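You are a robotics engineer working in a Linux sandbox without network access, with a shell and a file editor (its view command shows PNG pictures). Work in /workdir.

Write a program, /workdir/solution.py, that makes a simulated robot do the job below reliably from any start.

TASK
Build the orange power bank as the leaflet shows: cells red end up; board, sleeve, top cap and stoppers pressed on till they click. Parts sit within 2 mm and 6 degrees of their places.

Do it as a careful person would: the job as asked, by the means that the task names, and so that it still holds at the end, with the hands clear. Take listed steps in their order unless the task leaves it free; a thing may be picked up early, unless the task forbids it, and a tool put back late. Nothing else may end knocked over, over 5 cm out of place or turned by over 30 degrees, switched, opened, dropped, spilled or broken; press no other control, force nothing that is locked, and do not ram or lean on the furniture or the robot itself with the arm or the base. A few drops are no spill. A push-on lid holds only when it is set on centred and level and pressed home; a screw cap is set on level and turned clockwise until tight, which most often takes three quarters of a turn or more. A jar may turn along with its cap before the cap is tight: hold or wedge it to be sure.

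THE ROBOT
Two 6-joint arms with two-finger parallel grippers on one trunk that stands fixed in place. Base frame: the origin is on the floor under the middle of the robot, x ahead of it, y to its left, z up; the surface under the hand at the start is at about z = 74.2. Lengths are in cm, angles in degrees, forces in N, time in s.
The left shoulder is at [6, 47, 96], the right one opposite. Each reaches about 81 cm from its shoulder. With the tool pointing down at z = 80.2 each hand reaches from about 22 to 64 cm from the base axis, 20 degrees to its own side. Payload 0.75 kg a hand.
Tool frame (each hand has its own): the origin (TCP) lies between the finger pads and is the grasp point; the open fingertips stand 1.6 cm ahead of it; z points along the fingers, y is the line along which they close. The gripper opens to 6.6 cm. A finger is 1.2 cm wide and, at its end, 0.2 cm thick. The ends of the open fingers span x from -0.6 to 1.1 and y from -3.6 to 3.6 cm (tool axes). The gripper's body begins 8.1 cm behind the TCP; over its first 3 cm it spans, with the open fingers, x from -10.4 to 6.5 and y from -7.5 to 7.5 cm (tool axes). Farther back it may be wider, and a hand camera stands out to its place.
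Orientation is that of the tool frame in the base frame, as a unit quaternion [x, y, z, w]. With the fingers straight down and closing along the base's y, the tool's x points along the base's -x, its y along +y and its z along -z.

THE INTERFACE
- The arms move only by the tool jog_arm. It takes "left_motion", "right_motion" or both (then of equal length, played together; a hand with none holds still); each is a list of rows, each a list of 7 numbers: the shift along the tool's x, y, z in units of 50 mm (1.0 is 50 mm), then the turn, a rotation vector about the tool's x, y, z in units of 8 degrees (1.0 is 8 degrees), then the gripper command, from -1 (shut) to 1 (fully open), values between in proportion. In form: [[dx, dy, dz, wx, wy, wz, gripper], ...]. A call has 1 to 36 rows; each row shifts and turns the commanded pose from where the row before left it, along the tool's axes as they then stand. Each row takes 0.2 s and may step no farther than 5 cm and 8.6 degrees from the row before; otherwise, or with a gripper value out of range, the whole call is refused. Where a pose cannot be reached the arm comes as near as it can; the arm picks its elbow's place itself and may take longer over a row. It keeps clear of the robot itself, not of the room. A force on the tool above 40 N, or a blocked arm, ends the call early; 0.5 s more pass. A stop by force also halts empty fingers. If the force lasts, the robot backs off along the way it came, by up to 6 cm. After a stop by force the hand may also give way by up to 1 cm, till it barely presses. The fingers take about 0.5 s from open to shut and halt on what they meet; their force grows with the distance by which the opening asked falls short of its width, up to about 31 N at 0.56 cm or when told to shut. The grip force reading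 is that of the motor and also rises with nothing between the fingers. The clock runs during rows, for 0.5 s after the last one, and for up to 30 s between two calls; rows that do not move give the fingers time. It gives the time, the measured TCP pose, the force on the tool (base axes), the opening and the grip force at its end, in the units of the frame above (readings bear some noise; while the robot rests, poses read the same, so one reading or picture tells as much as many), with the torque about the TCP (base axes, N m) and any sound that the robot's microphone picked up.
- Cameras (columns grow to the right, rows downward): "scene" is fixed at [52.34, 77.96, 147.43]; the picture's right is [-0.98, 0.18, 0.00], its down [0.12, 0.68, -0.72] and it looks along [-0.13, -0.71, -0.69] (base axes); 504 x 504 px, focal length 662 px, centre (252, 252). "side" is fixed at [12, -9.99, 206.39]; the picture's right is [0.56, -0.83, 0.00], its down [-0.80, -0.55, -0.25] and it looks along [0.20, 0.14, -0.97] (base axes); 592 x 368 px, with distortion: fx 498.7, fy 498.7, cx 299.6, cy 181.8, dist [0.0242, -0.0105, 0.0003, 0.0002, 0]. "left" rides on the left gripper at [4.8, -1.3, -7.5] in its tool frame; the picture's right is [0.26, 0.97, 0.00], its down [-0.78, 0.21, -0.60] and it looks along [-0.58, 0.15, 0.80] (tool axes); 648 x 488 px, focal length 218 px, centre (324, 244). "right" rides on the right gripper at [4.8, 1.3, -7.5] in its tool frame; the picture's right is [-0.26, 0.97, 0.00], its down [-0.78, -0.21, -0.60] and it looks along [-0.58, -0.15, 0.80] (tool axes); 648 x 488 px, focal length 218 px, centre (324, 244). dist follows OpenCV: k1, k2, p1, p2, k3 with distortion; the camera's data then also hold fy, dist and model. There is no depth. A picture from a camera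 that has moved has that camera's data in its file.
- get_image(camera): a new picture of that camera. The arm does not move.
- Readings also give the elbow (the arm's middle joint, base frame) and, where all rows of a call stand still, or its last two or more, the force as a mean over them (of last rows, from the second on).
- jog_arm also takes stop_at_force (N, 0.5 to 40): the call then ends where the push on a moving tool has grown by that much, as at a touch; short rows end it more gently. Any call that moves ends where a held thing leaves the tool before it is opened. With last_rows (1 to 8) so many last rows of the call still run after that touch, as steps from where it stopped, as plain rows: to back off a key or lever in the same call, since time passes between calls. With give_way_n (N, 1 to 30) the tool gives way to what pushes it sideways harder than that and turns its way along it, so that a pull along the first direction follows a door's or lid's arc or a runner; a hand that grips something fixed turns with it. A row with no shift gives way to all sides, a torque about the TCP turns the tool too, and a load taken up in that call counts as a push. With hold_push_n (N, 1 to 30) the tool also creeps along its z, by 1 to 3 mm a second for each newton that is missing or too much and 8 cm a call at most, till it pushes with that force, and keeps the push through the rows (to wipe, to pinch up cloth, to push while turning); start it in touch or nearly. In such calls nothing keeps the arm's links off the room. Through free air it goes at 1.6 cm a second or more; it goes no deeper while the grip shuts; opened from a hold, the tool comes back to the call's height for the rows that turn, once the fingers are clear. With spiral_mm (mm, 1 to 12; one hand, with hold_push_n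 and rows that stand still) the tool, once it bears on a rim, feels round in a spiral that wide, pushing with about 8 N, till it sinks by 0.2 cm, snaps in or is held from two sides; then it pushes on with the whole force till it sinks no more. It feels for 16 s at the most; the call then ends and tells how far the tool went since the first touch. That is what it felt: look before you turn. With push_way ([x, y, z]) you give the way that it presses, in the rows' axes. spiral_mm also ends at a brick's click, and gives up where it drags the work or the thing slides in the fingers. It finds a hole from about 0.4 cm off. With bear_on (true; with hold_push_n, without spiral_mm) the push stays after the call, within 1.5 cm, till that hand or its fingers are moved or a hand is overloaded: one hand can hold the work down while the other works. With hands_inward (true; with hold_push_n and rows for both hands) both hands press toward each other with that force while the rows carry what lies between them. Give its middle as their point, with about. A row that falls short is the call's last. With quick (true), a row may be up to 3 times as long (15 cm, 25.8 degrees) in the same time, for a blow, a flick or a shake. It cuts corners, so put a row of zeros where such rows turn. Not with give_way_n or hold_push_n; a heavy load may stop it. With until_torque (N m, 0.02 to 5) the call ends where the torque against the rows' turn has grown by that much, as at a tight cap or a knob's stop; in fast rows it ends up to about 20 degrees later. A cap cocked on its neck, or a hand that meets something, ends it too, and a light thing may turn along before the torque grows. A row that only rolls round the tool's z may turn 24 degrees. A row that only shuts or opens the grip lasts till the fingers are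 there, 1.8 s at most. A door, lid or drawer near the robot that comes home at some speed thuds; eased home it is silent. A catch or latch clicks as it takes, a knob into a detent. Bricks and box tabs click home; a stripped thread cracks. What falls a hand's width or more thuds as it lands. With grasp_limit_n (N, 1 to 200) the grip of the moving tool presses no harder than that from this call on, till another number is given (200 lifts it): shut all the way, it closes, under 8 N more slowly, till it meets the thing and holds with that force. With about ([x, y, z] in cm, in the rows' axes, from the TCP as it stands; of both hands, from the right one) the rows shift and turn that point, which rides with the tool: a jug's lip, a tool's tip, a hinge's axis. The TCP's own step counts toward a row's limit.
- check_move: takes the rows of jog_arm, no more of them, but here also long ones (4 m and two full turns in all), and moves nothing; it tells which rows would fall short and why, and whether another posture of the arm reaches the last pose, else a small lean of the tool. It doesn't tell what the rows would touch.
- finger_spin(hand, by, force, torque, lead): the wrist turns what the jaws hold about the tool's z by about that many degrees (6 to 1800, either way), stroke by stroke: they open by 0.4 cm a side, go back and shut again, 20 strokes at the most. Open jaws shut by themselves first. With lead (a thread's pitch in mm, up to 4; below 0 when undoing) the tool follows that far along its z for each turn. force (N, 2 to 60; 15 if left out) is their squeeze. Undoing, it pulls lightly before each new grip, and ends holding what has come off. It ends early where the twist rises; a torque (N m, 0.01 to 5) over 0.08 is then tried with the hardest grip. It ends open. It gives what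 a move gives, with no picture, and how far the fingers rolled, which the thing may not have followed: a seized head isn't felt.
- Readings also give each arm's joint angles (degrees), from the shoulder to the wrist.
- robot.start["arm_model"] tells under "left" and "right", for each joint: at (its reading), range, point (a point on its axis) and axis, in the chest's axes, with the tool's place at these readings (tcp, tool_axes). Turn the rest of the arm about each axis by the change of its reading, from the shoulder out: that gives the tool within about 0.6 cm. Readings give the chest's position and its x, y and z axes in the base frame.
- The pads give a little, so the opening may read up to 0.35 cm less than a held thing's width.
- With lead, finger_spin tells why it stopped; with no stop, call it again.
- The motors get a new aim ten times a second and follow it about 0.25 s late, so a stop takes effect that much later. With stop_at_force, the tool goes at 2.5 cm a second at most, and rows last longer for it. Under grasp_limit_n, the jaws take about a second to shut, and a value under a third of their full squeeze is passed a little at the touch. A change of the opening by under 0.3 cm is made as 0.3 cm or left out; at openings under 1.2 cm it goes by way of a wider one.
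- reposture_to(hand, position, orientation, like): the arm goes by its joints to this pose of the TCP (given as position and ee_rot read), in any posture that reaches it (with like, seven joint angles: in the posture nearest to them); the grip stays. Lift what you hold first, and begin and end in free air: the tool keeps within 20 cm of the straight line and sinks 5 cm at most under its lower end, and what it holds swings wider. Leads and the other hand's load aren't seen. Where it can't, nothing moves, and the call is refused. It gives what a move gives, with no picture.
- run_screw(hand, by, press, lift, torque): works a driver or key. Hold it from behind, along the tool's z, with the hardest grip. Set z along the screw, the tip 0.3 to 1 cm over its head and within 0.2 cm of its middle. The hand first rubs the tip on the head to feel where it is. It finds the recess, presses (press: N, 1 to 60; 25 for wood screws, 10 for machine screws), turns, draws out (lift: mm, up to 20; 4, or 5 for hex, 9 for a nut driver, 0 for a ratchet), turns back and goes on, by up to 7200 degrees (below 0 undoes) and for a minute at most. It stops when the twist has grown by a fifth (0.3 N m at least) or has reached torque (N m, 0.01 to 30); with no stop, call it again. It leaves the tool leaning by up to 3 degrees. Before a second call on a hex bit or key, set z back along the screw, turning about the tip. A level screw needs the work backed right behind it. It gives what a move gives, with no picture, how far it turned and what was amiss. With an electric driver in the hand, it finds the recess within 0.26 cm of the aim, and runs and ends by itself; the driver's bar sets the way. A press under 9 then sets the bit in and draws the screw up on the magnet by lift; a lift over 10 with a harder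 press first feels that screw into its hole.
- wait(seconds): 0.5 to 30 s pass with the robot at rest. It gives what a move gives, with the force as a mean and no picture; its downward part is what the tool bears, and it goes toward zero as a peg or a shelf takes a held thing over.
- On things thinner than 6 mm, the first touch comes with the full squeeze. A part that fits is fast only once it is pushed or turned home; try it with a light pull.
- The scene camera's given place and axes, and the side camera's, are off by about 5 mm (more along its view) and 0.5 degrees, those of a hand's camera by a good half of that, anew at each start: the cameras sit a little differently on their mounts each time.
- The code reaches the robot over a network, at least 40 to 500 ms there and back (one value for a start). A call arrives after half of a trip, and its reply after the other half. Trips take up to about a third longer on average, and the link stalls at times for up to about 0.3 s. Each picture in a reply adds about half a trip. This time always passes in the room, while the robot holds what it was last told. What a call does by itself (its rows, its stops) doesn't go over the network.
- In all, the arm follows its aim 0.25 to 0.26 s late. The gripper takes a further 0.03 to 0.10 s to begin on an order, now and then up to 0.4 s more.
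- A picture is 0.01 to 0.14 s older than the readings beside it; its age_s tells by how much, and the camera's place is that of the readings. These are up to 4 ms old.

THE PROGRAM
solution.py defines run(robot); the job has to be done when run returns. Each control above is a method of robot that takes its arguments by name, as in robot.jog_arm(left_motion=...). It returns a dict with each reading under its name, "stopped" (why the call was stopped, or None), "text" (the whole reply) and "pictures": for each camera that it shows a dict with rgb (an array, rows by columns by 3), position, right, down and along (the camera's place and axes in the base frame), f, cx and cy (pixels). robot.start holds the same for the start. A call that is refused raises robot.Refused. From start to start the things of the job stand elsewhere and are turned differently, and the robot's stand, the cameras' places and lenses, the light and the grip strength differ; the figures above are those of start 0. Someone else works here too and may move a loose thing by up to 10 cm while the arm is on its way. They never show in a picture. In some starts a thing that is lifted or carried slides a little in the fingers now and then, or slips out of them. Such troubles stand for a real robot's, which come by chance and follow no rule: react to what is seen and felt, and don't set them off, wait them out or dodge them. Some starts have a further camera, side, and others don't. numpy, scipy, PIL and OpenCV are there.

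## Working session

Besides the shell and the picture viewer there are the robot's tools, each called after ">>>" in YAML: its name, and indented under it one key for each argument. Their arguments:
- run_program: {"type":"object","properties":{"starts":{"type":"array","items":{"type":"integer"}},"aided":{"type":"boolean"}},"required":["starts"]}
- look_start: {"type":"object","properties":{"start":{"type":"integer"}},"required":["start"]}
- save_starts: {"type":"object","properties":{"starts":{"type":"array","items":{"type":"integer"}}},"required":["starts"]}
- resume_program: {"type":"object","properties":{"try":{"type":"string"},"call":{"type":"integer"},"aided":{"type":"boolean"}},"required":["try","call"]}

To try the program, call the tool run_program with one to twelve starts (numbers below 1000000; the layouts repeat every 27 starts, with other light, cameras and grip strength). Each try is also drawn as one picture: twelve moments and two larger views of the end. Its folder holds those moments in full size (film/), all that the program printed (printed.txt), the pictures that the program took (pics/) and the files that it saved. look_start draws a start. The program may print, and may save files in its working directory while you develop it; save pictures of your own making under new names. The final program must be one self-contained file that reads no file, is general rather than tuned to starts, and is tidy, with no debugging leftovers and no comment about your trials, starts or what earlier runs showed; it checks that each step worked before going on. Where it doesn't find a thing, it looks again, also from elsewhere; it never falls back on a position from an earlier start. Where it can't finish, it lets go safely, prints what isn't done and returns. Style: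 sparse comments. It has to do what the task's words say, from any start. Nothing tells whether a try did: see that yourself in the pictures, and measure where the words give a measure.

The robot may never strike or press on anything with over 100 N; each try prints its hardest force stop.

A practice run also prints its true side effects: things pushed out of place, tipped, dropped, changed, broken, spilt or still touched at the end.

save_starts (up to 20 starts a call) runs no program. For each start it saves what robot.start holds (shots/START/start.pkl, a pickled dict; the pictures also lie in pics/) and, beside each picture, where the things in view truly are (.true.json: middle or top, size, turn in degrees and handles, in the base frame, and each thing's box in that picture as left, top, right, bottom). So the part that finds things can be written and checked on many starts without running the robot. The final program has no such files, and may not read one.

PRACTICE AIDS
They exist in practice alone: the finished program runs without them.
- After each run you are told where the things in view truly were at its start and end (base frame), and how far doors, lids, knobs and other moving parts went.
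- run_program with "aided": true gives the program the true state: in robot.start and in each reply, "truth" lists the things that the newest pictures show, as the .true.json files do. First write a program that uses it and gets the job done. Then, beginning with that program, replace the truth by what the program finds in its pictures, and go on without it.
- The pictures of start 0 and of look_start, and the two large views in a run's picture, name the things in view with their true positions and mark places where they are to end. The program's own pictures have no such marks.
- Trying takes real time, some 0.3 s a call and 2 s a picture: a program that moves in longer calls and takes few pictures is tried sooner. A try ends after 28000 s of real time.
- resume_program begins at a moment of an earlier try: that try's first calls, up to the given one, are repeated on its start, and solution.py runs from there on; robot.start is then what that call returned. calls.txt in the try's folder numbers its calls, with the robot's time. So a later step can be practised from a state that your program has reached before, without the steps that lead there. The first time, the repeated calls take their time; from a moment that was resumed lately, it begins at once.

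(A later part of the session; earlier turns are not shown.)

View /workdir/v/m.png

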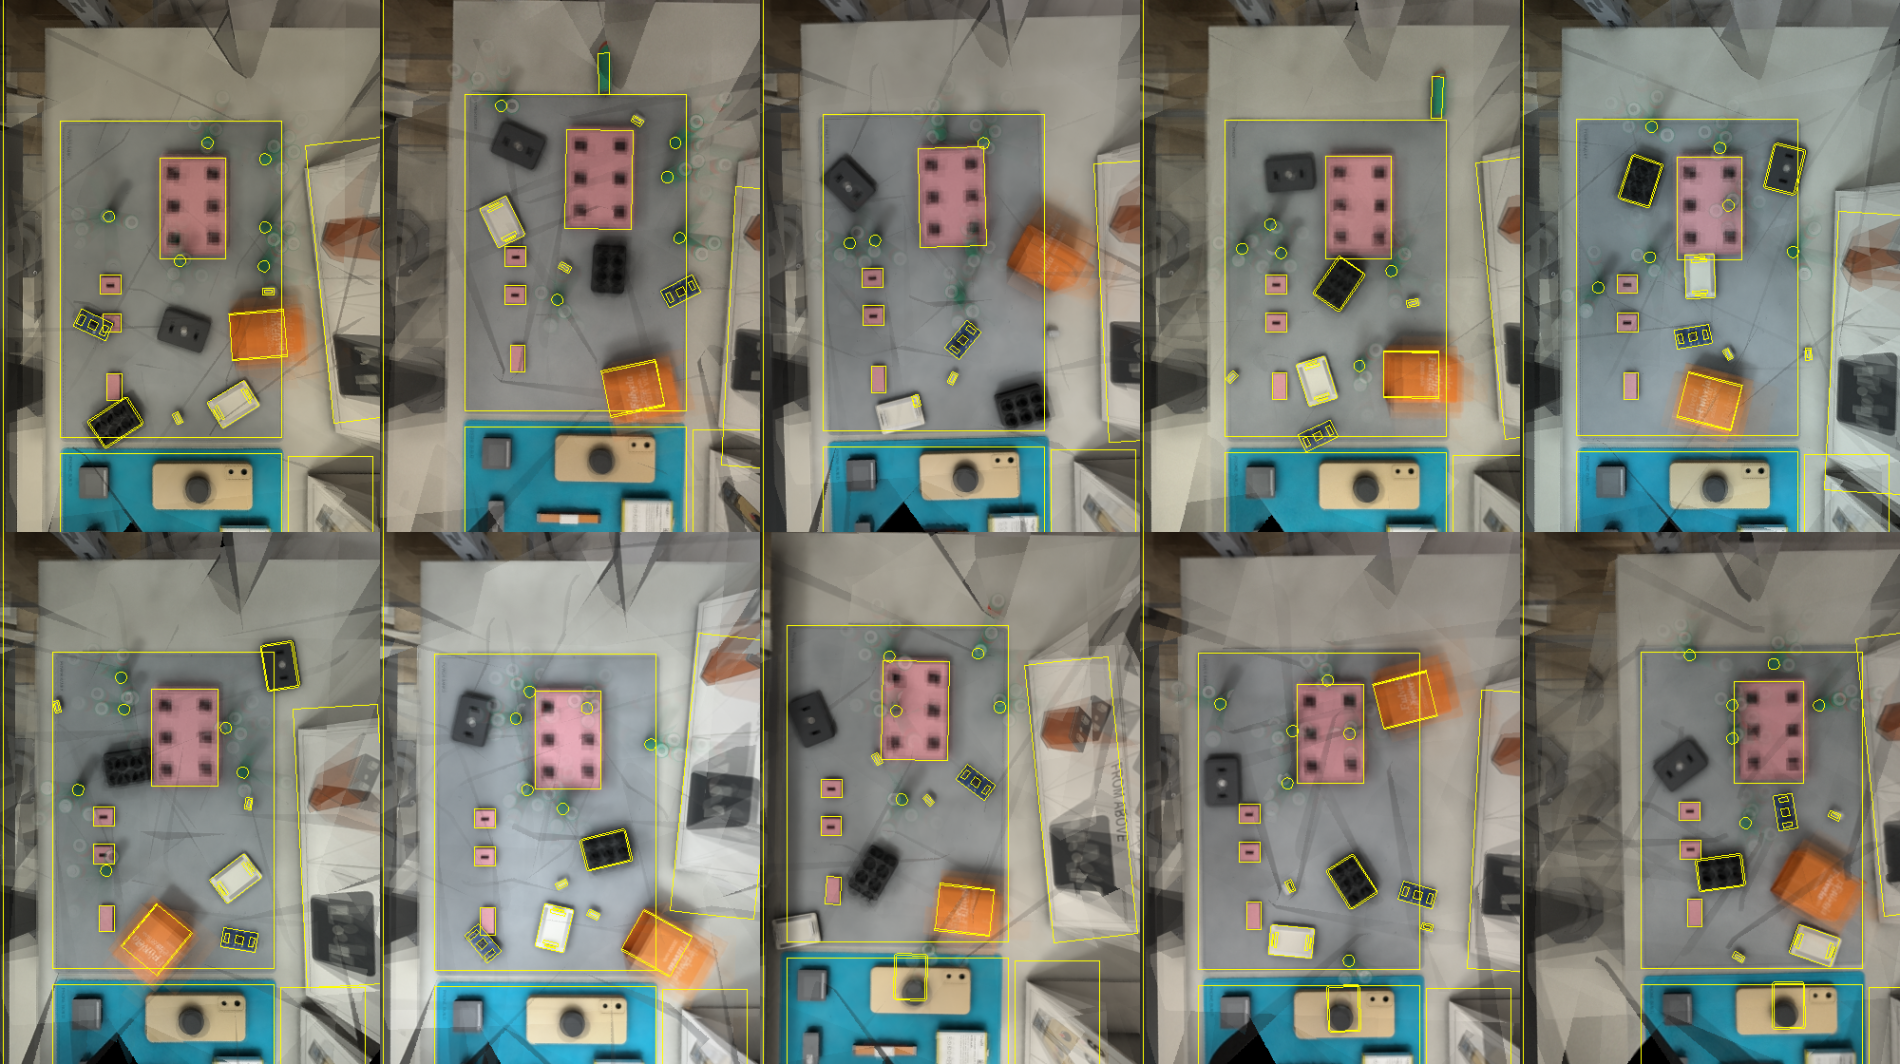

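```bash
cd /workdir; wc -l src/*.py; cat src/a_geom.py src/b_kin.py src/c_arm.py
```

```text
  120 src/a_geom.py
  102 src/b_kin.py
  145 src/c_arm.py
  215 src/d_shapes.py
  220 src/e_vision.py
  147 src/f_calib.py
  165 src/g_plan.py
  119 src/h_hand.py
  235 src/i_table.py
  127 src/j_task.py
 1595 total
"""Builds the orange power bank with a soft, roughly calibrated two-arm robot.

Lengths are in cm, angles in radians unless a name says otherwise; poses are 4x4 matrices.
"""
import collections
import copy
import functools
import itertools

import cv2
import numpy as np
from scipy.ndimage import gaussian_filter1d
from scipy.optimize import least_squares
from scipy.spatial.distance import cdist
from scipy.spatial.transform import Rotation

DEG = np.pi / 180
MAT_Z = 74.2


class Failed(Exception):
    """A step did not work."""


# ---------------------------------------------------------------- geometry

def turn(axis, angle):
    """Pose(s) that turn about the x, y or z axis (0, 1, 2)."""
    angle = np.asarray(angle, float)
    T = np.tile(np.eye(4), angle.shape + (1, 1))
    i, j = (axis + 1) % 3, (axis + 2) % 3
    T[..., i, i] = T[..., j, j] = np.cos(angle)
    T[..., j, i] = np.sin(angle)
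    T[..., i, j] = -np.sin(angle)
    return T


def shift(x=0.0, y=0.0, z=0.0):
    v = np.stack(np.broadcast_arrays(x, y, z), -1)
    T = np.tile(np.eye(4), v.shape[:-1] + (1, 1))
    T[..., :3, 3] = v
    return T


def make_pose(position, rotation):
    T = shift(*np.moveaxis(np.asarray(position, float), -1, 0))
    T[..., :3, :3] = rotation
    return T


def twist(v):
    """Pose(s) from a shift and a rotation vector."""
    v = np.asarray(v, float)
    R = Rotation.from_rotvec(v[..., 3:].reshape(-1, 3)).as_matrix()
    return make_pose(v[..., :3], R.reshape(v.shape[:-1] + (3, 3)))


def untwist(T):
    w = Rotation.from_matrix(T[..., :3, :3].reshape(-1, 3, 3)).as_rotvec()
    return np.concatenate([T[..., :3, 3], w.reshape(T.shape[:-2] + (3,))], -1)


def inv(T):
    R = np.swapaxes(T[..., :3, :3], -1, -2)
    return make_pose(-(R @ T[..., :3, 3:])[..., 0], R)


def apply(T, points):
    return np.asarray(points, float) @ np.swapaxes(T[..., :3, :3], -1, -2) + T[..., None, :3, 3]


def pos(T):
    return T[..., :3, 3]


def yaw_of(T):
    return np.arctan2(T[..., 1, 0], T[..., 0, 0])


def norm(v):
    return np.sqrt(np.einsum("...k,...k->...", v, v))


def unit(v):
    return v / np.maximum(norm(v), 1e-9)[..., None]


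def placed(x, y, z, yaw=0.0):
    return shift(x, y, z) @ turn(2, yaw)


def raised(T, height):
    return shift(z=height) @ T


def gap(A, B):
    """Shift and rotation vector, in the base axes, that lead from pose A to pose B."""
    return untwist(make_pose(pos(B) - pos(A), B[..., :3, :3] @ np.swapaxes(A[..., :3, :3], -1, -2)))


def blend(A, B, t):
    d = np.multiply.outer(t, gap(A, B))
    return make_pose(pos(A) + d[..., :3], twist(d)[..., :3, :3] @ A[:3, :3])


def grid(*axes):
    return np.stack(np.meshgrid(*axes, indexing="ij"), -1).reshape(-1, len(axes))


def span(half, step):
    return np.arange(-round(half / step), round(half / step) + 1) * step


DOWN = turn(1, np.pi)
def note(*a): print(*a, flush=True)  #DBG
def trace(arm, reply):  #DBG
    odd = [l for l in reply["text"].splitlines() if not l.startswith(("left_", "right_", "t:", "chest"))]  #DBG
    odd = [l for l in odd if l.strip() not in ("done", "") and "force on the tool changed" not in l and "joints allow" not in l]  #DBG
    if odd: note("   TEXT", " | ".join(odd)[:300])  #DBG
    arm.grip_force = reply[arm.side + "_gripper_force"]  #DBG
from a_geom import *  #DEV


# ---------------------------------------------------------------- kinematics

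JOINTS = [0, 1, 3, 4, 5, 6]


class Kinematics:
    """One arm: its nominal model, and the errors between its readings and its true place."""

    def __init__(self, start, side):
        model = start["arm_model"][side]
        points = np.array(model["point"])[JOINTS]
        axes = np.array(model["axis"])[JOINTS]
        at = np.array(model["at"])[JOINTS] * DEG
        self.limits = np.array(model["range"])[JOINTS] * DEG
        self.sense = np.sign(axes[0, 2])
        self.shoulder = points[1] + np.round(start["chest position"], 1)
        upper = points[2] - points[1]
        self.crank = np.arctan2(np.cross(axes[1], [0, 0, 1]) @ upper, upper[2]) - at[1]
        self.links = norm(np.array([upper, points[4] - points[2]]))
        self.hand = norm(model["tcp"] - points[4])
        self.trim = np.eye(4)
        tool = Rotation.from_matrix(np.array(model["tool_axes"]).T).as_matrix()
        self.trim[:3, :3] = self.fk(at)[:3, :3].T @ tool
        s = self.sense
        axes = [[-0.2560 * s, -0.7757, -0.5768], [0.9667, -0.2054 * s, -0.1527 * s], [0, -0.5968, 0.8024]]
        self.nominal_mount = make_pose([4.825, 1.285 * s, -7.428], Rotation.from_matrix(axes).as_matrix())
        self.set_errors(np.zeros(len(ERROR_SPREAD)))

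    def frames(self, q, stretch=0):
        q, links = np.asarray(q, float), self.links + stretch
        base = shift(*self.shoulder) @ turn(2, self.sense * q[..., 0])
        upper = base @ turn(1, q[..., 1] + self.crank)
        elbow = upper @ shift(z=links[0]) @ turn(1, q[..., 2] - self.crank)
        fore = elbow @ shift(z=links[1]) @ turn(2, self.sense * q[..., 3])
        wrist = fore @ turn(1, q[..., 4])
        tool = wrist @ turn(2, self.sense * q[..., 5]) @ shift(z=self.hand) @ self.trim
        return base, upper, elbow, fore, wrist, tool

    def fk(self, q, stretch=0):
        return self.frames(q, stretch)[-1]

    def jacobian(self, q):
        frames = self.frames(q)
        axes = np.stack([F[..., :3, k] * (self.sense if k == 2 else 1)
                         for F, k in zip(frames, (2, 1, 1, 2, 1, 2))], -2)
        levers = np.stack([pos(frames[-1]) - pos(F) for F in frames], -2)
        return np.swapaxes(np.concatenate([np.cross(axes, levers), axes], -1), -1, -2)

    def ik(self, T, stretch=0):
        """Joint angles with the elbow up; NaN where the pose is out of reach."""
        T = T @ inv(self.trim)
        upper, fore = self.links + stretch
        d = pos(T) - self.hand * T[..., :3, 2] - self.shoulder
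        azimuth = np.arctan2(d[..., 1], d[..., 0])
        c = (norm(d) ** 2 - upper ** 2 - fore ** 2) / (2 * upper * fore)
        bend = np.where(np.abs(c) <= 1, np.arccos(np.clip(c, -1, 1)), np.nan)
        lean = (np.arctan2(norm(d[..., :2]), d[..., 2])
                - np.arctan2(fore * np.sin(bend), upper + fore * np.cos(bend)))
        M = np.swapaxes(turn(2, azimuth) @ turn(1, lean + bend), -1, -2) @ T
        return np.stack([self.sense * azimuth, lean - self.crank, bend + self.crank,
                         self.sense * np.arctan2(M[..., 1, 2], M[..., 0, 2]),
                         np.arccos(np.clip(M[..., 2, 2], -1, 1)),
                         self.sense * np.arctan2(M[..., 2, 1], -M[..., 2, 0])], -1)

    def gravity(self, q):
        """Rough torques (N m) of the arm's own weight on its joints."""
        _, upper, elbow, _, wrist, tool = self.frames(q)
        J = self.jacobian(q)
        masses = ((2, 8.0, (pos(upper) + pos(elbow)) / 2), (3, 7.0, (pos(elbow) + pos(wrist)) / 2),
                  (6, 8.0, pos(tool @ shift(-1.2, 0, -12))))
        torque = np.zeros(np.shape(q))
        for joints, weight, centre in masses:
            lever = (centre - pos(tool))[..., None]
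            rise = J[..., 2, :] + J[..., 3, :] * lever[..., 1, :] - J[..., 4, :] * lever[..., 0, :]
            torque[..., :joints] -= weight * rise[..., :joints] / 100
        return torque

    def set_errors(self, errors):
        self.errors = errors
        self.mount = shift(*errors[12:15]) @ self.nominal_mount @ twist(np.r_[0, 0, 0, errors[15:18]])
        self.stand = shift(*self.shoulder) @ twist(np.r_[0, 0, errors[18:21], 0]) @ shift(*-self.shoulder)

    def slack(self, q):
        return self.errors[:6] + self.errors[6:12] * self.gravity(q)

    def true_pose(self, q):
        return self.stand @ self.fk(q + self.slack(q), self.errors[21:])

    def readings_for(self, T):
        q = self.ik(inv(self.stand) @ T, self.errors[21:])
        return q - self.slack(q - self.errors[:6])


ERROR_SPREAD = np.concatenate([
    np.array([0.01, 0.7, 0.7, 2.5, 2.5, 2.5]) * DEG,      # joint offsets
    np.array([0.001, 0.04, 0.06, 0.2, 0.3, 0.001]) * DEG,  # joint give per N m
    [0.2, 0.2, 0.2], np.array([0.3, 0.3, 0.3]) * DEG,      # the camera on its mount
    [0.4, 0.7 * DEG, 0.7 * DEG],                           # height and tilt of the shoulder
    [0.15, 0.15]])                                         # lengths of the links
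from b_kin import *  #DEV


# ---------------------------------------------------------------- one arm and its gripper

ROW_UNITS = np.array([5, 5, 5, 8 * DEG, 8 * DEG, 8 * DEG])
WIDE = 6.6
FRICTION_BAND = np.array([0.14, 0.20, 0.42, 0.12, 0.20, 0.12]) * DEG
STIFFNESS = np.array([280, 280, 230, 110, 110, 60])  # N m per radian


class Arm(Kinematics):
    """Moves one hand to true poses, making up for the friction in its joints."""

    def __init__(self, robot, side):
        super().__init__(robot.start, side)
        self.robot, self.side = robot, side
        self.grip = WIDE
        self.clicks = 0
        self.note(robot.start)
        self.aim = self.fk(self.q)
        self.way = np.zeros(6)
        self.bias = np.zeros((2, 6))

    def note(self, reply):
        side = self.side
        q = np.array(reply[side + "_joint angles"])[JOINTS] * DEG
        read = make_pose(reply[side + "_position"], Rotation.from_quat(reply[side + "_ee_rot"]).as_matrix())
        trust = 1 / np.array([0.02] * 3 + [0.05 * DEG] * 3 + [0.035 * DEG] * 6)
        A = np.vstack([self.jacobian(q), np.eye(6)]) * trust[:, None]
        self.q = q + np.linalg.lstsq(A, np.r_[gap(self.fk(q), read), np.zeros(6)] * trust, rcond=None)[0]
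        self.opening = reply[side + "_opening"]
        self.force = np.array(reply[side + "_force"])
        self.stopped = reply["stopped"]
        self.clicks += any(line.startswith("heard") and ("snap" in line or "click" in line)
                           for line in reply["text"].splitlines())
        trace(self, reply)  #DBG

    @property
    def pose(self):
        return self.true_pose(self.q)

    def lag(self, q, way):
        """How far the order has to lead each joint when it moves that way."""
        lag = FRICTION_BAND * way + self.bias[1] * (1 + way) / 2 + self.bias[0] * (1 - way) / 2
        lag[1] += (way[1] - 1) * abs(self.gravity(q)[1]) * 0.09 * DEG
        return lag

    def send(self, orders, rest=0, **options):
        """Plays joint orders as rows. Tells whether all of them ran."""
        if not np.isfinite(orders).all():
            raise Failed("the way is out of reach")
        rows = []
        for goal in self.fk(orders):
            size = np.abs(gap(self.aim, goal))
            count = int(max(norm(size[:3]) / 4.8, norm(size[3:]) / (8.4 * DEG))) + 1
            for T in blend(self.aim, goal, np.arange(1, count + 1) / count):
                rows.append(np.round(untwist(inv(self.aim) @ T) / ROW_UNITS, 3))
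                self.aim = self.aim @ twist(rows[-1] * ROW_UNITS)
        rows = [[*map(float, row), 2 * self.grip / WIDE - 1] for row in rows + [np.zeros(6)] * rest]
        for first in range(0, len(rows), 36):
            self.note(self.robot.jog_arm(**{self.side + "_motion": rows[first:first + 36]}, **options))
            if self.stopped:
                self.aim = self.fk(self.q)
                self.way *= 0
                return False
        return True

    def follow(self, path, learn=0.3, **options):
        """Leads the joints along a path of readings; those that are to stay keep their orders."""
        if not np.isfinite(path).all():
            raise Failed("the way is out of reach")
        moving = np.abs(np.array(path) - self.q).max(0) > 0.02 * DEG
        orders, kept, last = [], self.ik(self.aim), self.q
        for q in path:
            self.way = np.clip(self.way + moving * (q - last) / (0.03 * DEG), -1, 1)
            orders.append(np.where(moving, q + self.lag(q, self.way), kept))
            last = q
        if not self.send(np.array(orders), **options):
            return False
        miss = learn * moving * np.clip(last - self.q, -0.4 * DEG, 0.4 * DEG) * [1, 1, 1, 0.5, 0.5, 0.5]
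        self.bias += miss * np.where([self.way < 0, self.way > 0], 1, 0.3)
        return True

    def straight(self, A, B, step):
        """Readings along the straight way from one pose to another, with a gentle start."""
        d = gap(A, B)
        count = int(max(norm(d[:3]) / step, norm(d[3:]) / (step * 3 * DEG))) + 1
        t = np.arange(1, count + 1) / count
        return self.readings_for(blend(A, B, np.r_[min(0.2 / count, 0.05), t] if count > 1 else t))

    def sweep(self, start, end, step):
        """Readings from one posture to another, with a gentle start and end."""
        poses = self.fk(np.linspace(start, end, 9))
        d = gap(poses[:-1], poses[1:])
        count = int(max(norm(d[:, :3]).sum() / step, norm(d[:, 3:]).sum() / (7 * DEG))) + 1
        t = np.cumsum(np.r_[0.4, np.ones(count), 0.4])
        return start + np.outer(t / t[-1], end - start)

    def line(self, goal, step=1.0, **options):
        return self.follow(self.straight(self.pose, goal, step), rest=1, **options)

    def place_of(self, point):
        return apply(self.pose, point)[0]

    def levered(self, q, point, place):
        """Readings that bring a point of the tool to a place with the wrist left as it is."""
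        q = q.copy()
        for _ in range(2):
            T, J = self.true_pose(q), self.jacobian(q)
            here = apply(T, point)[0]
            q[:3] += np.linalg.solve(J[:3, :3] + np.cross(J[3:, :3].T, here - pos(T)).T, place - here)
        return q

    def nudge(self, point, place, learn=0.5):
        """A small step by the big joints alone, as the wrist's joints stick and jump."""
        q = self.levered(self.q, point, place)
        if abs(q[0] - self.q[0]) < 0.06 * DEG:
            q[0] = self.q[0]
        if not self.follow([q], learn, rest=1):
            raise Failed("the hand met something")
        return self.place_of(point) - place

    def poised(self, goal, point, offset):
        """The pose from which a nudge, against the offset, leads to the goal."""
        return self.true_pose(self.levered(self.readings_for(goal), point, apply(goal, point)[0] + offset))

    def press(self, point, enough, most=31.0):
        """Pushes straight down at a point of the tool, harder step by step, till there is enough of it."""
        order, idle = self.ik(self.aim), self.force[2]
        J = self.jacobian(self.q)
        lever = J[2] + np.cross(J[3:].T, self.place_of(point) - pos(self.pose))[:, 2]
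        start, push = self.q, 0.0
        while not enough() and self.force[2] - min(idle, 0) < most - 1.5 and push < 2 * most:
            push += np.clip(most - self.force[2], 2, 6)
            if not self.send(np.array([order - push * lever / 100 / STIFFNESS]), rest=1):
                return enough()
            note("   push %.0f" % push, self.force, gap(self.true_pose(start), self.pose)[:3], self.clicks)  #DBG
        self.way *= 0
        self.send(np.array([self.q + self.lag(self.q, self.way)]))
        return enough()

        self.grip = float(np.clip(opening, 0, WIDE))
        self.send(np.zeros((0, 6)), rest=2)
```

```bash
cd /workdir; cat src/d_shapes.py src/e_vision.py
```

```text
from c_arm import *  #DEV


# ---------------------------------------------------------------- shapes of the parts

# What tells the two sides of an edge apart: weights of red, green and blue.
NONE, ANY, LIGHT, DARK, GREEN, RED, ORANGE, BLUE, PALE = range(9)
CUES = np.array([[0, 0, 0], [0, 0, 0], [.6, .6, .6], [-.6, -.6, -.6], [-.7, .7, 0], [.7, -.7, 0],
                 [.7, 0, -.7], [-.7, 0, .7], [1, 0, 0]], np.float32)
UP = np.array([0.0, 0.0, 1.0])


class Solid:
    """A block with rounded upright edges."""

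    def __init__(self, pose, half, radius=0.0):
        self.pose, self.half, self.radius = pose, np.array(half, float), radius

    def moved(self, T):
        return Solid(T @ self.pose, self.half, self.radius)

    def distance(self, points):
        p = np.abs((points - pos(self.pose)) @ self.pose[:3, :3]) - self.half
        flat = p[..., :2] + self.radius
        side = norm(np.maximum(flat, 0)) + np.minimum(flat.max(-1), 0) - self.radius
        height = p[..., 2]
        return np.hypot(np.maximum(side, 0), np.maximum(height, 0)) + np.minimum(np.maximum(side, height), 0)

    def planes(self):
        a = np.arange(16) * np.pi / 8 if self.radius else np.arange(4) * np.pi / 2
        n = np.c_[np.cos(a), np.sin(a)]
        reach = np.abs(n) @ (self.half[:2] - self.radius) + self.radius
        lids = [[0, 0, 1, -self.half[2]], [0, 0, -1, -self.half[2]]]
        return np.vstack([np.c_[n, 0 * a, -reach], lids]) @ inv(self.pose)

    def corners(self):
        a = (np.arange(12) + 0.5) * np.pi / 6
        out = np.c_[np.cos(a), np.sin(a), 0 * a]
        ring = np.sign(out) * (self.half - self.radius) + self.radius * out
        return apply(self.pose, np.vstack([ring - self.half[2] * UP, ring + self.half[2] * UP]))

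    def surface(self, step):
        """Points along its edges and round its sides."""
        ring = outline(*2 * self.half[:2], self.radius, min(step, self.half[:2].min() + 0.2))[0]
        corners = grid(*np.outer(self.half[:2] - 0.3 * self.radius, [-1, 1]), [0])
        levels = np.linspace(-self.half[2], self.half[2], int(self.half[2] / step) + 2)
        return apply(self.pose, (np.vstack([ring, corners]) + levels[:, None, None] * UP).reshape(-1, 3))


def prism(length, width, bottom, top, radius=0.0, at=(0, 0)):
    return Solid(shift(*at, (bottom + top) / 2), [length / 2, width / 2, (top - bottom) / 2], radius)


def outline(length, width, radius, step):
    """Points all round a rounded rectangle, anticlockwise, and the outward directions there."""
    points, angles = [], []
    half = np.array([length, width]) / 2 - radius
    corners = half * [[1, 1], [-1, 1], [-1, -1], [1, -1]]
    for k in range(4):
        count = int(round(norm(corners[k] - corners[k - 1]) / step))
        for t in (np.arange(count) + 0.5) / max(count, 1):
            points.append(corners[k - 1] + t * (corners[k] - corners[k - 1]))
            angles.append(k)
        count = int(round(radius * np.pi / 2 / step))
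        points += [corners[k]] * count
        angles += list(k + (np.arange(count) + 0.5) / max(count, 1))
    a = np.array(angles) * np.pi / 2
    out = np.c_[np.cos(a), np.sin(a), 0 * a]
    return np.c_[points, 0 * a] + radius * out, out


class Shape:
    """A part in its own frame, whose origin is the middle of its foot.

    Each edge sample has a place, a run, the normals of the faces to its left and right, and a
    cue for when one of those faces is seen and for when both are.
    """

    def __init__(self, name, size, colour, step=0.35):
        self.name, self.size, self.colour, self.step = name, np.array(size, float), colour, step
        self.middle = np.array([0, 0, size[2] / 2])
        self.samples = np.zeros((0, 4, 3))
        self.cues = np.zeros((0, 3), int)
        self.solids = []
        self.group = np.zeros(0, int)  #DBG

    def surface(self):
        return np.vstack([solid.surface(1.2) for solid in self.solids])

    def edge(self, places, along, left, right, outer, crease):
        new = np.stack(np.broadcast_arrays(places, along, left, right), -2).reshape(-1, 4, 3)
        self.samples = np.concatenate([self.samples, new])
        self.cues = np.concatenate([self.cues, np.tile([NONE, outer, crease], (len(new), 1))])
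        self.group = np.r_[self.group, np.full(len(new), self.group.max(initial=-1) + 1)]  #DBG

    def ring(self, length, width, radius, z, face, outer=NONE, crease=NONE, at=(0, 0)):
        points, out = outline(length, width, radius, min(self.step, (length + width) / 6))
        along = np.cross(UP, out) * norm(points - np.roll(points, 1, 0)).mean()
        way, left, right = {"top": (1, UP, out), "foot": (1, out, -UP), "mark": (1, UP, UP),
                            "under": (-1, -UP, -UP), "band": (1, out, out),
                            "inner top": (1, -out, UP), "inner foot": (1, -UP, -out)}[face]
        self.edge(points + [*at, z], way * along, left, right, outer, crease)

    def block(self, length, width, radius, bottom, top, cue, crease=NONE, at=(0, 0), foot=True, solid=True):
        self.ring(length, width, radius, top, "top", cue, crease, at)
        if foot:
            self.ring(length, width, radius, bottom, "foot", cue, NONE, at)
        if top - bottom > 0.6 and cue != NONE:
            a = (np.arange(24) + 0.5) * np.pi / 12
            before, out, after = (np.c_[np.cos(b), np.sin(b), 0 * b] for b in (a - np.pi / 24, a, a + np.pi / 24))
            side = np.sign(out) * [length / 2 - radius, width / 2 - radius, 0] + radius * out + [*at, 0]
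            count = int((top - bottom) / self.step)
            z = bottom + (np.arange(count) + 0.5) / count * (top - bottom)
            self.edge(side + z[:, None, None] * UP, UP * (top - bottom) / count, before, after, cue, NONE)
        if solid:
            self.solids.append(prism(length, width, bottom, top, radius, at))


HOLES = [(x, y) for y in (1.1, -1.1) for x in (-2.2, 0, 2.2)]
PORTS = [(-2.0, 0), (2.0, 0)]

CARRIER = Shape("carrier", (7.4, 5.2, 2.4), "dark")
CARRIER.block(7.4, 5.2, 0.5, 0, 0.4, DARK)
CARRIER.block(6.9, 4.7, 0.3, 0.4, 2.4, DARK, foot=False)
for hole in HOLES:
    CARRIER.ring(1.84, 1.84, 0.92, 2.4, "mark", crease=DARK, at=hole)

CELL = Shape("cell", (1.8, 1.8, 6.5), "green", 0.25)
CELL.block(1.8, 1.8, 0.9, 0.28, 6.43, GREEN, solid=False)
CELL.solids.append(prism(1.8, 1.8, 0, 6.5, 0.9))
CELL.ring(1.48, 1.48, 0.74, 6.5, "mark", crease=PALE)
CELL.ring(1.82, 1.82, 0.91, 5.8, "band", crease=RED)
CELL.ring(1.82, 1.82, 0.91, 6.3, "band", crease=GREEN)

FRAME = Shape("frame", (6.9, 4.7, 1.2), "white")
FRAME.ring(6.9, 4.7, 0.3, 0.82, "top", ANY, LIGHT)
FRAME.ring(6.9, 4.7, 0.3, 0, "foot", DARK)
FRAME.solids.append(prism(6.9, 4.7, 0, 0.8, 0.3))
for end in (-1, 1):
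    FRAME.ring(5.6, 0.6, 0, 0.82, "mark", crease=DARK, at=(0, 1.9 * end))
    FRAME.block(0.4, 2.4, 0, 0.8, 1.05, ANY, ANY, (2.45 * end, 0), foot=False)
    FRAME.block(0.2, 1.7, 0, 0.8, 1.2, ANY, ANY, (3.0 * end, 0), foot=False)

BOARD = Shape("board", (5.6, 3.0, 1.6), "blue", 0.25)
BOARD.block(5.6, 3.0, 0.15, 0, 0.16, BLUE)
BOARD.block(1.2, 1.2, 0, 0.16, 0.6, NONE, foot=False)
for port in PORTS:
    BOARD.ring(0.7, 1.45, 0, 1.6, "mark", crease=LIGHT, at=port)
    BOARD.ring(0.42, 1.16, 0, 1.6, "mark", crease=DARK, at=port)
    BOARD.solids.append(prism(0.7, 1.45, 0.16, 1.6, at=port))

SLEEVE = Shape("sleeve", (7.4, 5.2, 8.7), "orange", 0.45)
SLEEVE.block(7.4, 5.2, 0.5, 0, 8.7, ORANGE, solid=False)
SLEEVE.ring(7.04, 4.84, 0.32, 8.7, "inner top", ANY)
SLEEVE.ring(7.04, 4.84, 0.32, 0, "inner foot", ANY)
for end in (-1, 1):
    SLEEVE.solids += [prism(0.18, 4.8, 0, 8.7, at=(3.61 * end, 0)), prism(7.0, 0.18, 0, 8.7, at=(0, 2.51 * end))]

CAP = Shape("cap", (7.4, 5.2, 1.0), "dark")
CAP.block(7.4, 5.2, 0.5, 0.45, 1.0, DARK)
CAP.solids.append(prism(6.9, 4.7, 0, 0.5, 0.3))
CAP.ring(1.0, 1.0, 0.5, 1.05, "mark", crease=LIGHT)
for port in PORTS:
    CAP.ring(0.55, 1.28, 0, 1.0, "mark", crease=DARK, at=port)

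STOPPER = Shape("stopper", (1.0, 1.8, 1.2), "grey", 0.15)
STOPPER.block(0.92, 1.74, 0.1, 0.54, 1.2, ANY, LIGHT, solid=False)
STOPPER.solids.append(prism(1.0, 1.8, 0.5, 1.2, 0.1))
STOPPER.block(0.45, 1.2, 0, 0, 0.5, ANY)


class Part:
    def __init__(self, shape, pose):
        self.shape, self.pose = shape, pose
        self.seat = None

    @property
    def middle(self):
        return self.pose @ shift(*self.shape.middle)

    @property
    def solids(self):
        return [solid.moved(self.pose) for solid in self.shape.solids]


def solids_of(parts, *but):
    return [solid for part in parts if part not in but for solid in part.solids]


def resting(shape, pose, floor):
    """The nearest pose in which the part lies flat on a floor."""
    R = pose[:3, :3]
    face = np.abs(R[2]).argmax()
    up = R[:, face] * np.sign(R[2, face])
    if shape is CELL and face < 2:
        up = unit(UP - R[:, 2] * R[2, 2])
    axis = np.cross(up, UP)
    R = Rotation.from_rotvec(unit(axis) * np.arcsin(min(norm(axis), 1))).as_matrix() @ R
    return make_pose([*apply(pose, shape.middle)[0, :2], floor + shape.size[face] / 2], R) @ shift(*-shape.middle)


def merged(parts, pose):
    """Several parts as one shape, in the frame that has this pose."""
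    whole = Shape("stack", (7.4, 5.2, 7.0), parts[-1].shape.colour)
    for part in parts:
        T = inv(pose) @ part.pose
        samples = part.shape.samples @ T[:3, :3].T
        samples[:, 0] += pos(T)
        whole.samples = np.concatenate([whole.samples, samples])
        whole.cues = np.concatenate([whole.cues, part.shape.cues])
        whole.solids += [solid.moved(T) for solid in part.shape.solids]
    return whole
from d_shapes import *  #DEV


# ---------------------------------------------------------------- pictures

# Convex pieces of one finger; y counts outward from its pad.
FINGER = [np.array(piece) for piece in (
    [[x, y, 1.6] for x in (0, 1.0) for y in (0, 0.25)] + [[x, y, -5.9] for x in (-2.0, 1.5) for y in (0.55, 2.4)]
    + [[2.15, 0.4, -4.0], [2.0, 2.3, -4.4]],
    [[x, y, z] for x, z in ((2.2, -4.0), (2.75, -4.6), (2.75, -5.5), (2.1, -7.0), (-1.5, -7.0), (-2.0, -5.9))
     for y in (0.55, 2.4)])]


class View:
    """A picture from a hand camera, with what is needed to place it."""

    def __init__(self, arm, picture):
        self.arm, self.q, self.rgb = arm, arm.q, picture["rgb"]
        self.matrix = np.array([[picture["f"], 0, picture["cx"] - 0.5], [0, picture["f"], picture["cy"] - 0.5],
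                                [0, 0, 1]])
        self.free = free_pixels(self.matrix, arm.mount, arm.opening, self.rgb.shape[:2])
        self.slopes = {}
        self.place()

    def place(self):
        self.tool = self.arm.true_pose(self.q)
        self.pose = self.tool @ self.arm.mount

    def moved_to(self, tool):
        view = copy.copy(self)
        view.tool, view.pose = tool, tool @ self.arm.mount
        return view

    def project(self, points):
        return project(self.matrix, self.pose, points)

    def shows(self, pixels):
        return lookup(self.free, pixels) > 0

    def slope(self, blur):
        """How the colours change across two pixels, along the columns and along the rows."""
        if blur not in self.slopes:
            image = cv2.GaussianBlur(self.rgb.astype(np.float32) / 255, (0, 0), blur)
            level = 2 * np.sqrt(cv2.GaussianBlur(image.mean(2), (0, 0), 4) + 0.01)[..., None] / max(blur, 1)
            self.slopes[blur] = [cv2.Sobel(image, -1, k, 1 - k, ksize=1) / level for k in (1, 0)]
        return self.slopes[blur]

    def without(self, solids):
        """Which pixels show neither the fingers nor any of the solids."""
        free = np.ones_like(self.free)
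        for solid in solids:
            points = solid.corners
            points = points[(points - pos(self.pose)) @ self.pose[:3, 2] > 2]
            if len(points):
                cv2.fillConvexPoly(free, cv2.convexHull(self.project(points).round().astype(np.int32)), 0)
        return self.free & cv2.erode(free, np.ones((3, 3)))

    def laid_on(self, plane, scale, size, image, free=None):
        """The image on the xy plane of a pose, where it is seen, and the map back to its pixels."""
        H = (self.matrix @ (inv(self.pose) @ plane)[:3])[:, [0, 1, 3]] * [scale, scale, 1]
        flat, seen = (cv2.warpPerspective(layer, H, size, flags=cv2.INTER_LINEAR | cv2.WARP_INVERSE_MAP)
                      for layer in (image, self.free if free is None else free))
        depth = H[2, 0] * np.arange(size[0]) + H[2, 1] * np.arange(size[1])[:, None] + H[2, 2]
        return flat, (seen > 0) & (depth > 1), H


def project(matrix, camera, points):
    p = (points - pos(camera)) @ camera[:3, :3] @ matrix.T
    return p[..., :2] / np.maximum(p[..., 2:], 1e-3)


def lookup(image, pixels):
    """The image's values at the pixels; zero outside it."""
    flat = np.clip(np.nan_to_num(pixels), -9, 9999).reshape(-1, 2).astype(np.float32)
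    padded = np.resize(flat, (len(flat) // 512 + 1, 512, 2))
    values = cv2.remap(image, padded, None, cv2.INTER_LINEAR).reshape(-1, *image.shape[2:])
    return values[:len(flat)].reshape(pixels.shape[:-1] + image.shape[2:])


def free_pixels(matrix, mount, opening, size):
    free = np.ones(size, np.uint8)
    for piece, side in itertools.product(FINGER, (1, -1)):
        corners = project(matrix, mount, (piece + [0, opening / 2, 0]) * [1, side, 1])
        cv2.fillConvexPoly(free, cv2.convexHull(np.clip(corners, -9999, 9999).astype(np.int32)), 0)
    return cv2.erode(free, np.ones((7, 7)), borderValue=0)


def hidden(points, eye, solids):
    """Which of the points lie behind one of the solids."""
    result = np.zeros(len(points), bool)
    for solid in solids:
        outside = points @ solid.planes[:, :3].T + solid.planes[:, 3] + 0.06
        rate = (eye - points) @ solid.planes[:, :3].T
        t = -outside / np.where(np.abs(rate) < 1e-9, 1e-9, rate)
        result |= np.where(rate < 0, t, 0).max(1) < np.where(rate >= 0, t, 1).min(1)
    return result


def facing(shape, eye):
    """The cue of each edge sample as seen from a point of the part's frame, and which side is inside."""
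    towards = eye[..., None, :] - shape.samples[:, 0]
    grazing = 0.03 * norm(towards) * (np.abs(shape.samples[:, 1, 2]) < 0.05)
    left, right = (np.sum(towards * shape.samples[:, k], -1) > grazing for k in (2, 3))
    return shape.cues[np.arange(len(shape.cues)), left.astype(int) + right], np.where(left, 1.0, -1.0)


def edges_in_sight(shape, pose, view, others=()):
    eye = pos(inv(pose) @ view.pose)
    cue, inside = facing(shape, eye)
    points = shape.samples[:, 0]
    index = np.flatnonzero((cue != NONE) & view.shows(view.project(apply(pose, points))))
    index = index[~hidden(points[index], eye, shape.solids)]
    sight = np.linspace(pos(view.pose), apply(pose, shape.middle)[0], 16)
    near = [solid for solid in others
            if norm(sight - pos(solid.pose)).min() < norm(solid.half) + norm(shape.size) / 2 + 1]
    index = index[~hidden(apply(pose, points[index]), pos(view.pose), near)]
    return points[index], shape.samples[index, 1] * inside[index, None], cue[index], index


def response(change, cue):
    return np.where(cue == ANY, norm(change), np.einsum("...k,...k->...", change, CUES[cue]))


def measure_edges(view, points, along, cue, reach):
    """Looks across each edge for where it truly lies: its inward normal, its offset and how plain it is."""
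    pixels = view.project(points)
    tangent = unit(view.project(points + 0.1 * along) - pixels)
    normal = np.stack([tangent[:, 1], -tangent[:, 0]], -1)
    step = 0.5 if reach < 4 else 1.0
    offsets = span(reach + 1 + step, step)
    line = pixels[:, None] + offsets[:, None] * normal[:, None]
    profile = lookup(view.rgb, line + np.arange(-1.5, 2)[:, None, None, None] * tangent[:, None]).mean(0) / 255
    profile = gaussian_filter1d(profile, 0.6 / step, axis=1)
    k = int(round(1 / step))
    level = 2 * np.sqrt(gaussian_filter1d(profile.mean(2), 4 / step, axis=1) + 0.01)[:, k:-k]
    r = response(profile[:, 2 * k:] - profile[:, :-2 * k], cue[:, None]) / level * view.shows(line[:, k:-k])
    offsets = offsets[k + 1:-k - 1]
    before, here, after = r[:, :-2], r[:, 1:-1], r[:, 2:]
    merit = np.where((here >= before) & (here > after) & (here > 0.025),
                     np.sqrt(np.abs(here)) * np.exp(-0.7 * (offsets / reach) ** 2), 0)
    best = np.arange(len(r)), merit.argmax(1)
    bend = np.minimum(before[best] - 2 * here[best] + after[best], -1e-6)
    offset = offsets[best[1]] + step * np.clip((before[best] - after[best]) / (2 * bend), -0.5, 0.5)
    return normal, offset, np.where(merit[best] > 0, np.minimum(here[best] / 0.09, 1), 0)


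def edge_terms(view, pose, sight, centre, slack):
    """Normal equations for a small move of a part about a centre, and how many edge samples agree."""
    points, along, cue, _ = sight
    if len(points) < 6:
        return np.zeros((6, 6)), np.zeros(6), 0, 0
    points = apply(pose, points)
    local = (points - pos(view.pose)) @ view.pose[:3, :3]
    zoom = view.matrix[0, 0] / np.maximum(local[:, 2], 1)
    reach = np.clip(slack * np.median(zoom), 2, 24)
    along = along @ pose[:3, :3].T
    normal, offset, plain = measure_edges(view, points, along, cue, reach)
    share = np.minimum(norm(view.project(points + along) - view.project(points)) / 2.5, 1)
    slope = np.c_[normal, -np.sum(normal * local[:, :2], 1) / local[:, 2]] * zoom[:, None] @ view.pose[:3, :3].T
    J = np.c_[slope, np.cross(points - centre, slope)]
    scale = 0.6 * reach if slack else 0.7
    weight = share * plain / (1 + (offset / scale) ** 2) ** 2 / scale ** 2
    agree = np.sum(share * np.minimum(2 * plain, 1) * np.exp(-0.5 * (offset / 0.9) ** 2))
    return J.T @ (weight[:, None] * J), J.T @ (weight * offset), agree, share.sum()


def nudged(pose, centre, move):
    return shift(*centre + move[:3]) @ twist(np.r_[0, 0, 0, move[3:]]) @ shift(*-centre) @ pose


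Fit = collections.namedtuple("Fit", "pose support count spread")


def merit(result):
    return (result.support - 0.3) * result.count


def fit(shape, guess, views, spread, others=(), slack=0.4, axes=np.eye(3)):
    """Fits a part's edges to pictures. Spread is how far, along and about the axes, it may be from the guess."""
    pose, middle, axes = guess, shift(*shape.middle), np.kron(np.eye(2), axes)
    prior = axes @ np.diag(1 / np.asarray(spread, float) ** 2) @ axes.T
    for k, share in enumerate([1, 1, 0.7, 0.5, 0.3, 0.2, 0, 0, 0]):
        if k % 3 == 0:
            sights = [edges_in_sight(shape, pose, view, others) for view in views]
        centre = pos(pose @ middle)
        terms = [edge_terms(view, pose, sight, centre, share * slack) for view, sight in zip(views, sights)]
        H, g, agree, count = (sum(term[i] for term in terms) for i in range(4))
        pose = nudged(pose, centre, np.linalg.solve(H + prior, g + prior @ gap(pose @ middle, guess @ middle)))
    return Fit(pose, agree / max(count, 1), count, np.sqrt(np.diag(np.linalg.inv(H + prior))))


def likeness(view, pose, sight, shifts, step):
    """How well the edges in sight match the picture, for each shift of the part."""
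    points, along, cue, _ = sight
    if len(points) < 6:
        return np.zeros(len(shifts))
    points = apply(pose, points)
    run = view.project(points + along @ pose[:3, :3].T) - view.project(points)
    zoom = view.matrix[0, 0] / max((points.mean(0) - pos(view.pose)) @ view.pose[:3, 2], 1)
    pixels = view.project(points + shifts[:, None])
    across, down = (lookup(slope, pixels) for slope in view.slope(min(max(round(0.4 * step * zoom), 0.7), 4)))
    x, y = unit(run).T[..., None].astype(np.float32)
    r = np.maximum(response(across * y - down * x, cue) - 0.5 * norm(across * x + down * y), 0)
    return (r / (r + 0.05) * view.shows(pixels) - 0.3) @ np.minimum(norm(run) / 2.5, 1)


def locate(shape, guesses, shifts, step, views, spread, others=(), axes=np.eye(3), tries=3):
    """Tries every guess at every shift, a step apart, and fits the likeliest ones closely."""
    scores = np.array([sum(likeness(view, guess, edges_in_sight(shape, guess, view, others), shifts, step)
                           for view in views) for guess in guesses])
    starts = [shift(*shifts[scores[k].argmax()]) @ guesses[k] for k in np.argsort(-scores.max(1))[:tries]]
    return max((fit(shape, start, views, spread, others, 1.2 * step, axes) for start in starts), key=merit)
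COUNT = [0]  #DBG
def log_view(hand, view):  #DBG
    import pickle; COUNT[0] += 1  #DBG
    pickle.dump(dict(q=view.q, png=cv2.imencode(".png", view.rgb)[1], opening=hand.opening, f=view.matrix[0, 0], errors=hand.errors, side=hand.side, held=hand.held and hand.table.parts.index(hand.held), parts=[(p.shape.name, p.pose) for p in hand.table.parts]), open("view%03d.pkl" % COUNT[0], "wb"))  #DBG
def show(view, shape, result, others, tag, before):  #DBG
    import vis; d = gap(before @ shift(*shape.middle), result.pose @ shift(*shape.middle))  #DBG
    note("  %s %s #%d" % (tag, shape.name, COUNT[0]), d[:3], np.round(d[3:] / DEG, 1), "%.2f" % result.support, int(result.count))  #DBG
    cv2.imwrite("dbg_%03d_%s.jpg" % (COUNT[0], tag), vis.draw(view, [(shape, result.pose)], others, 500))  #DBG
```

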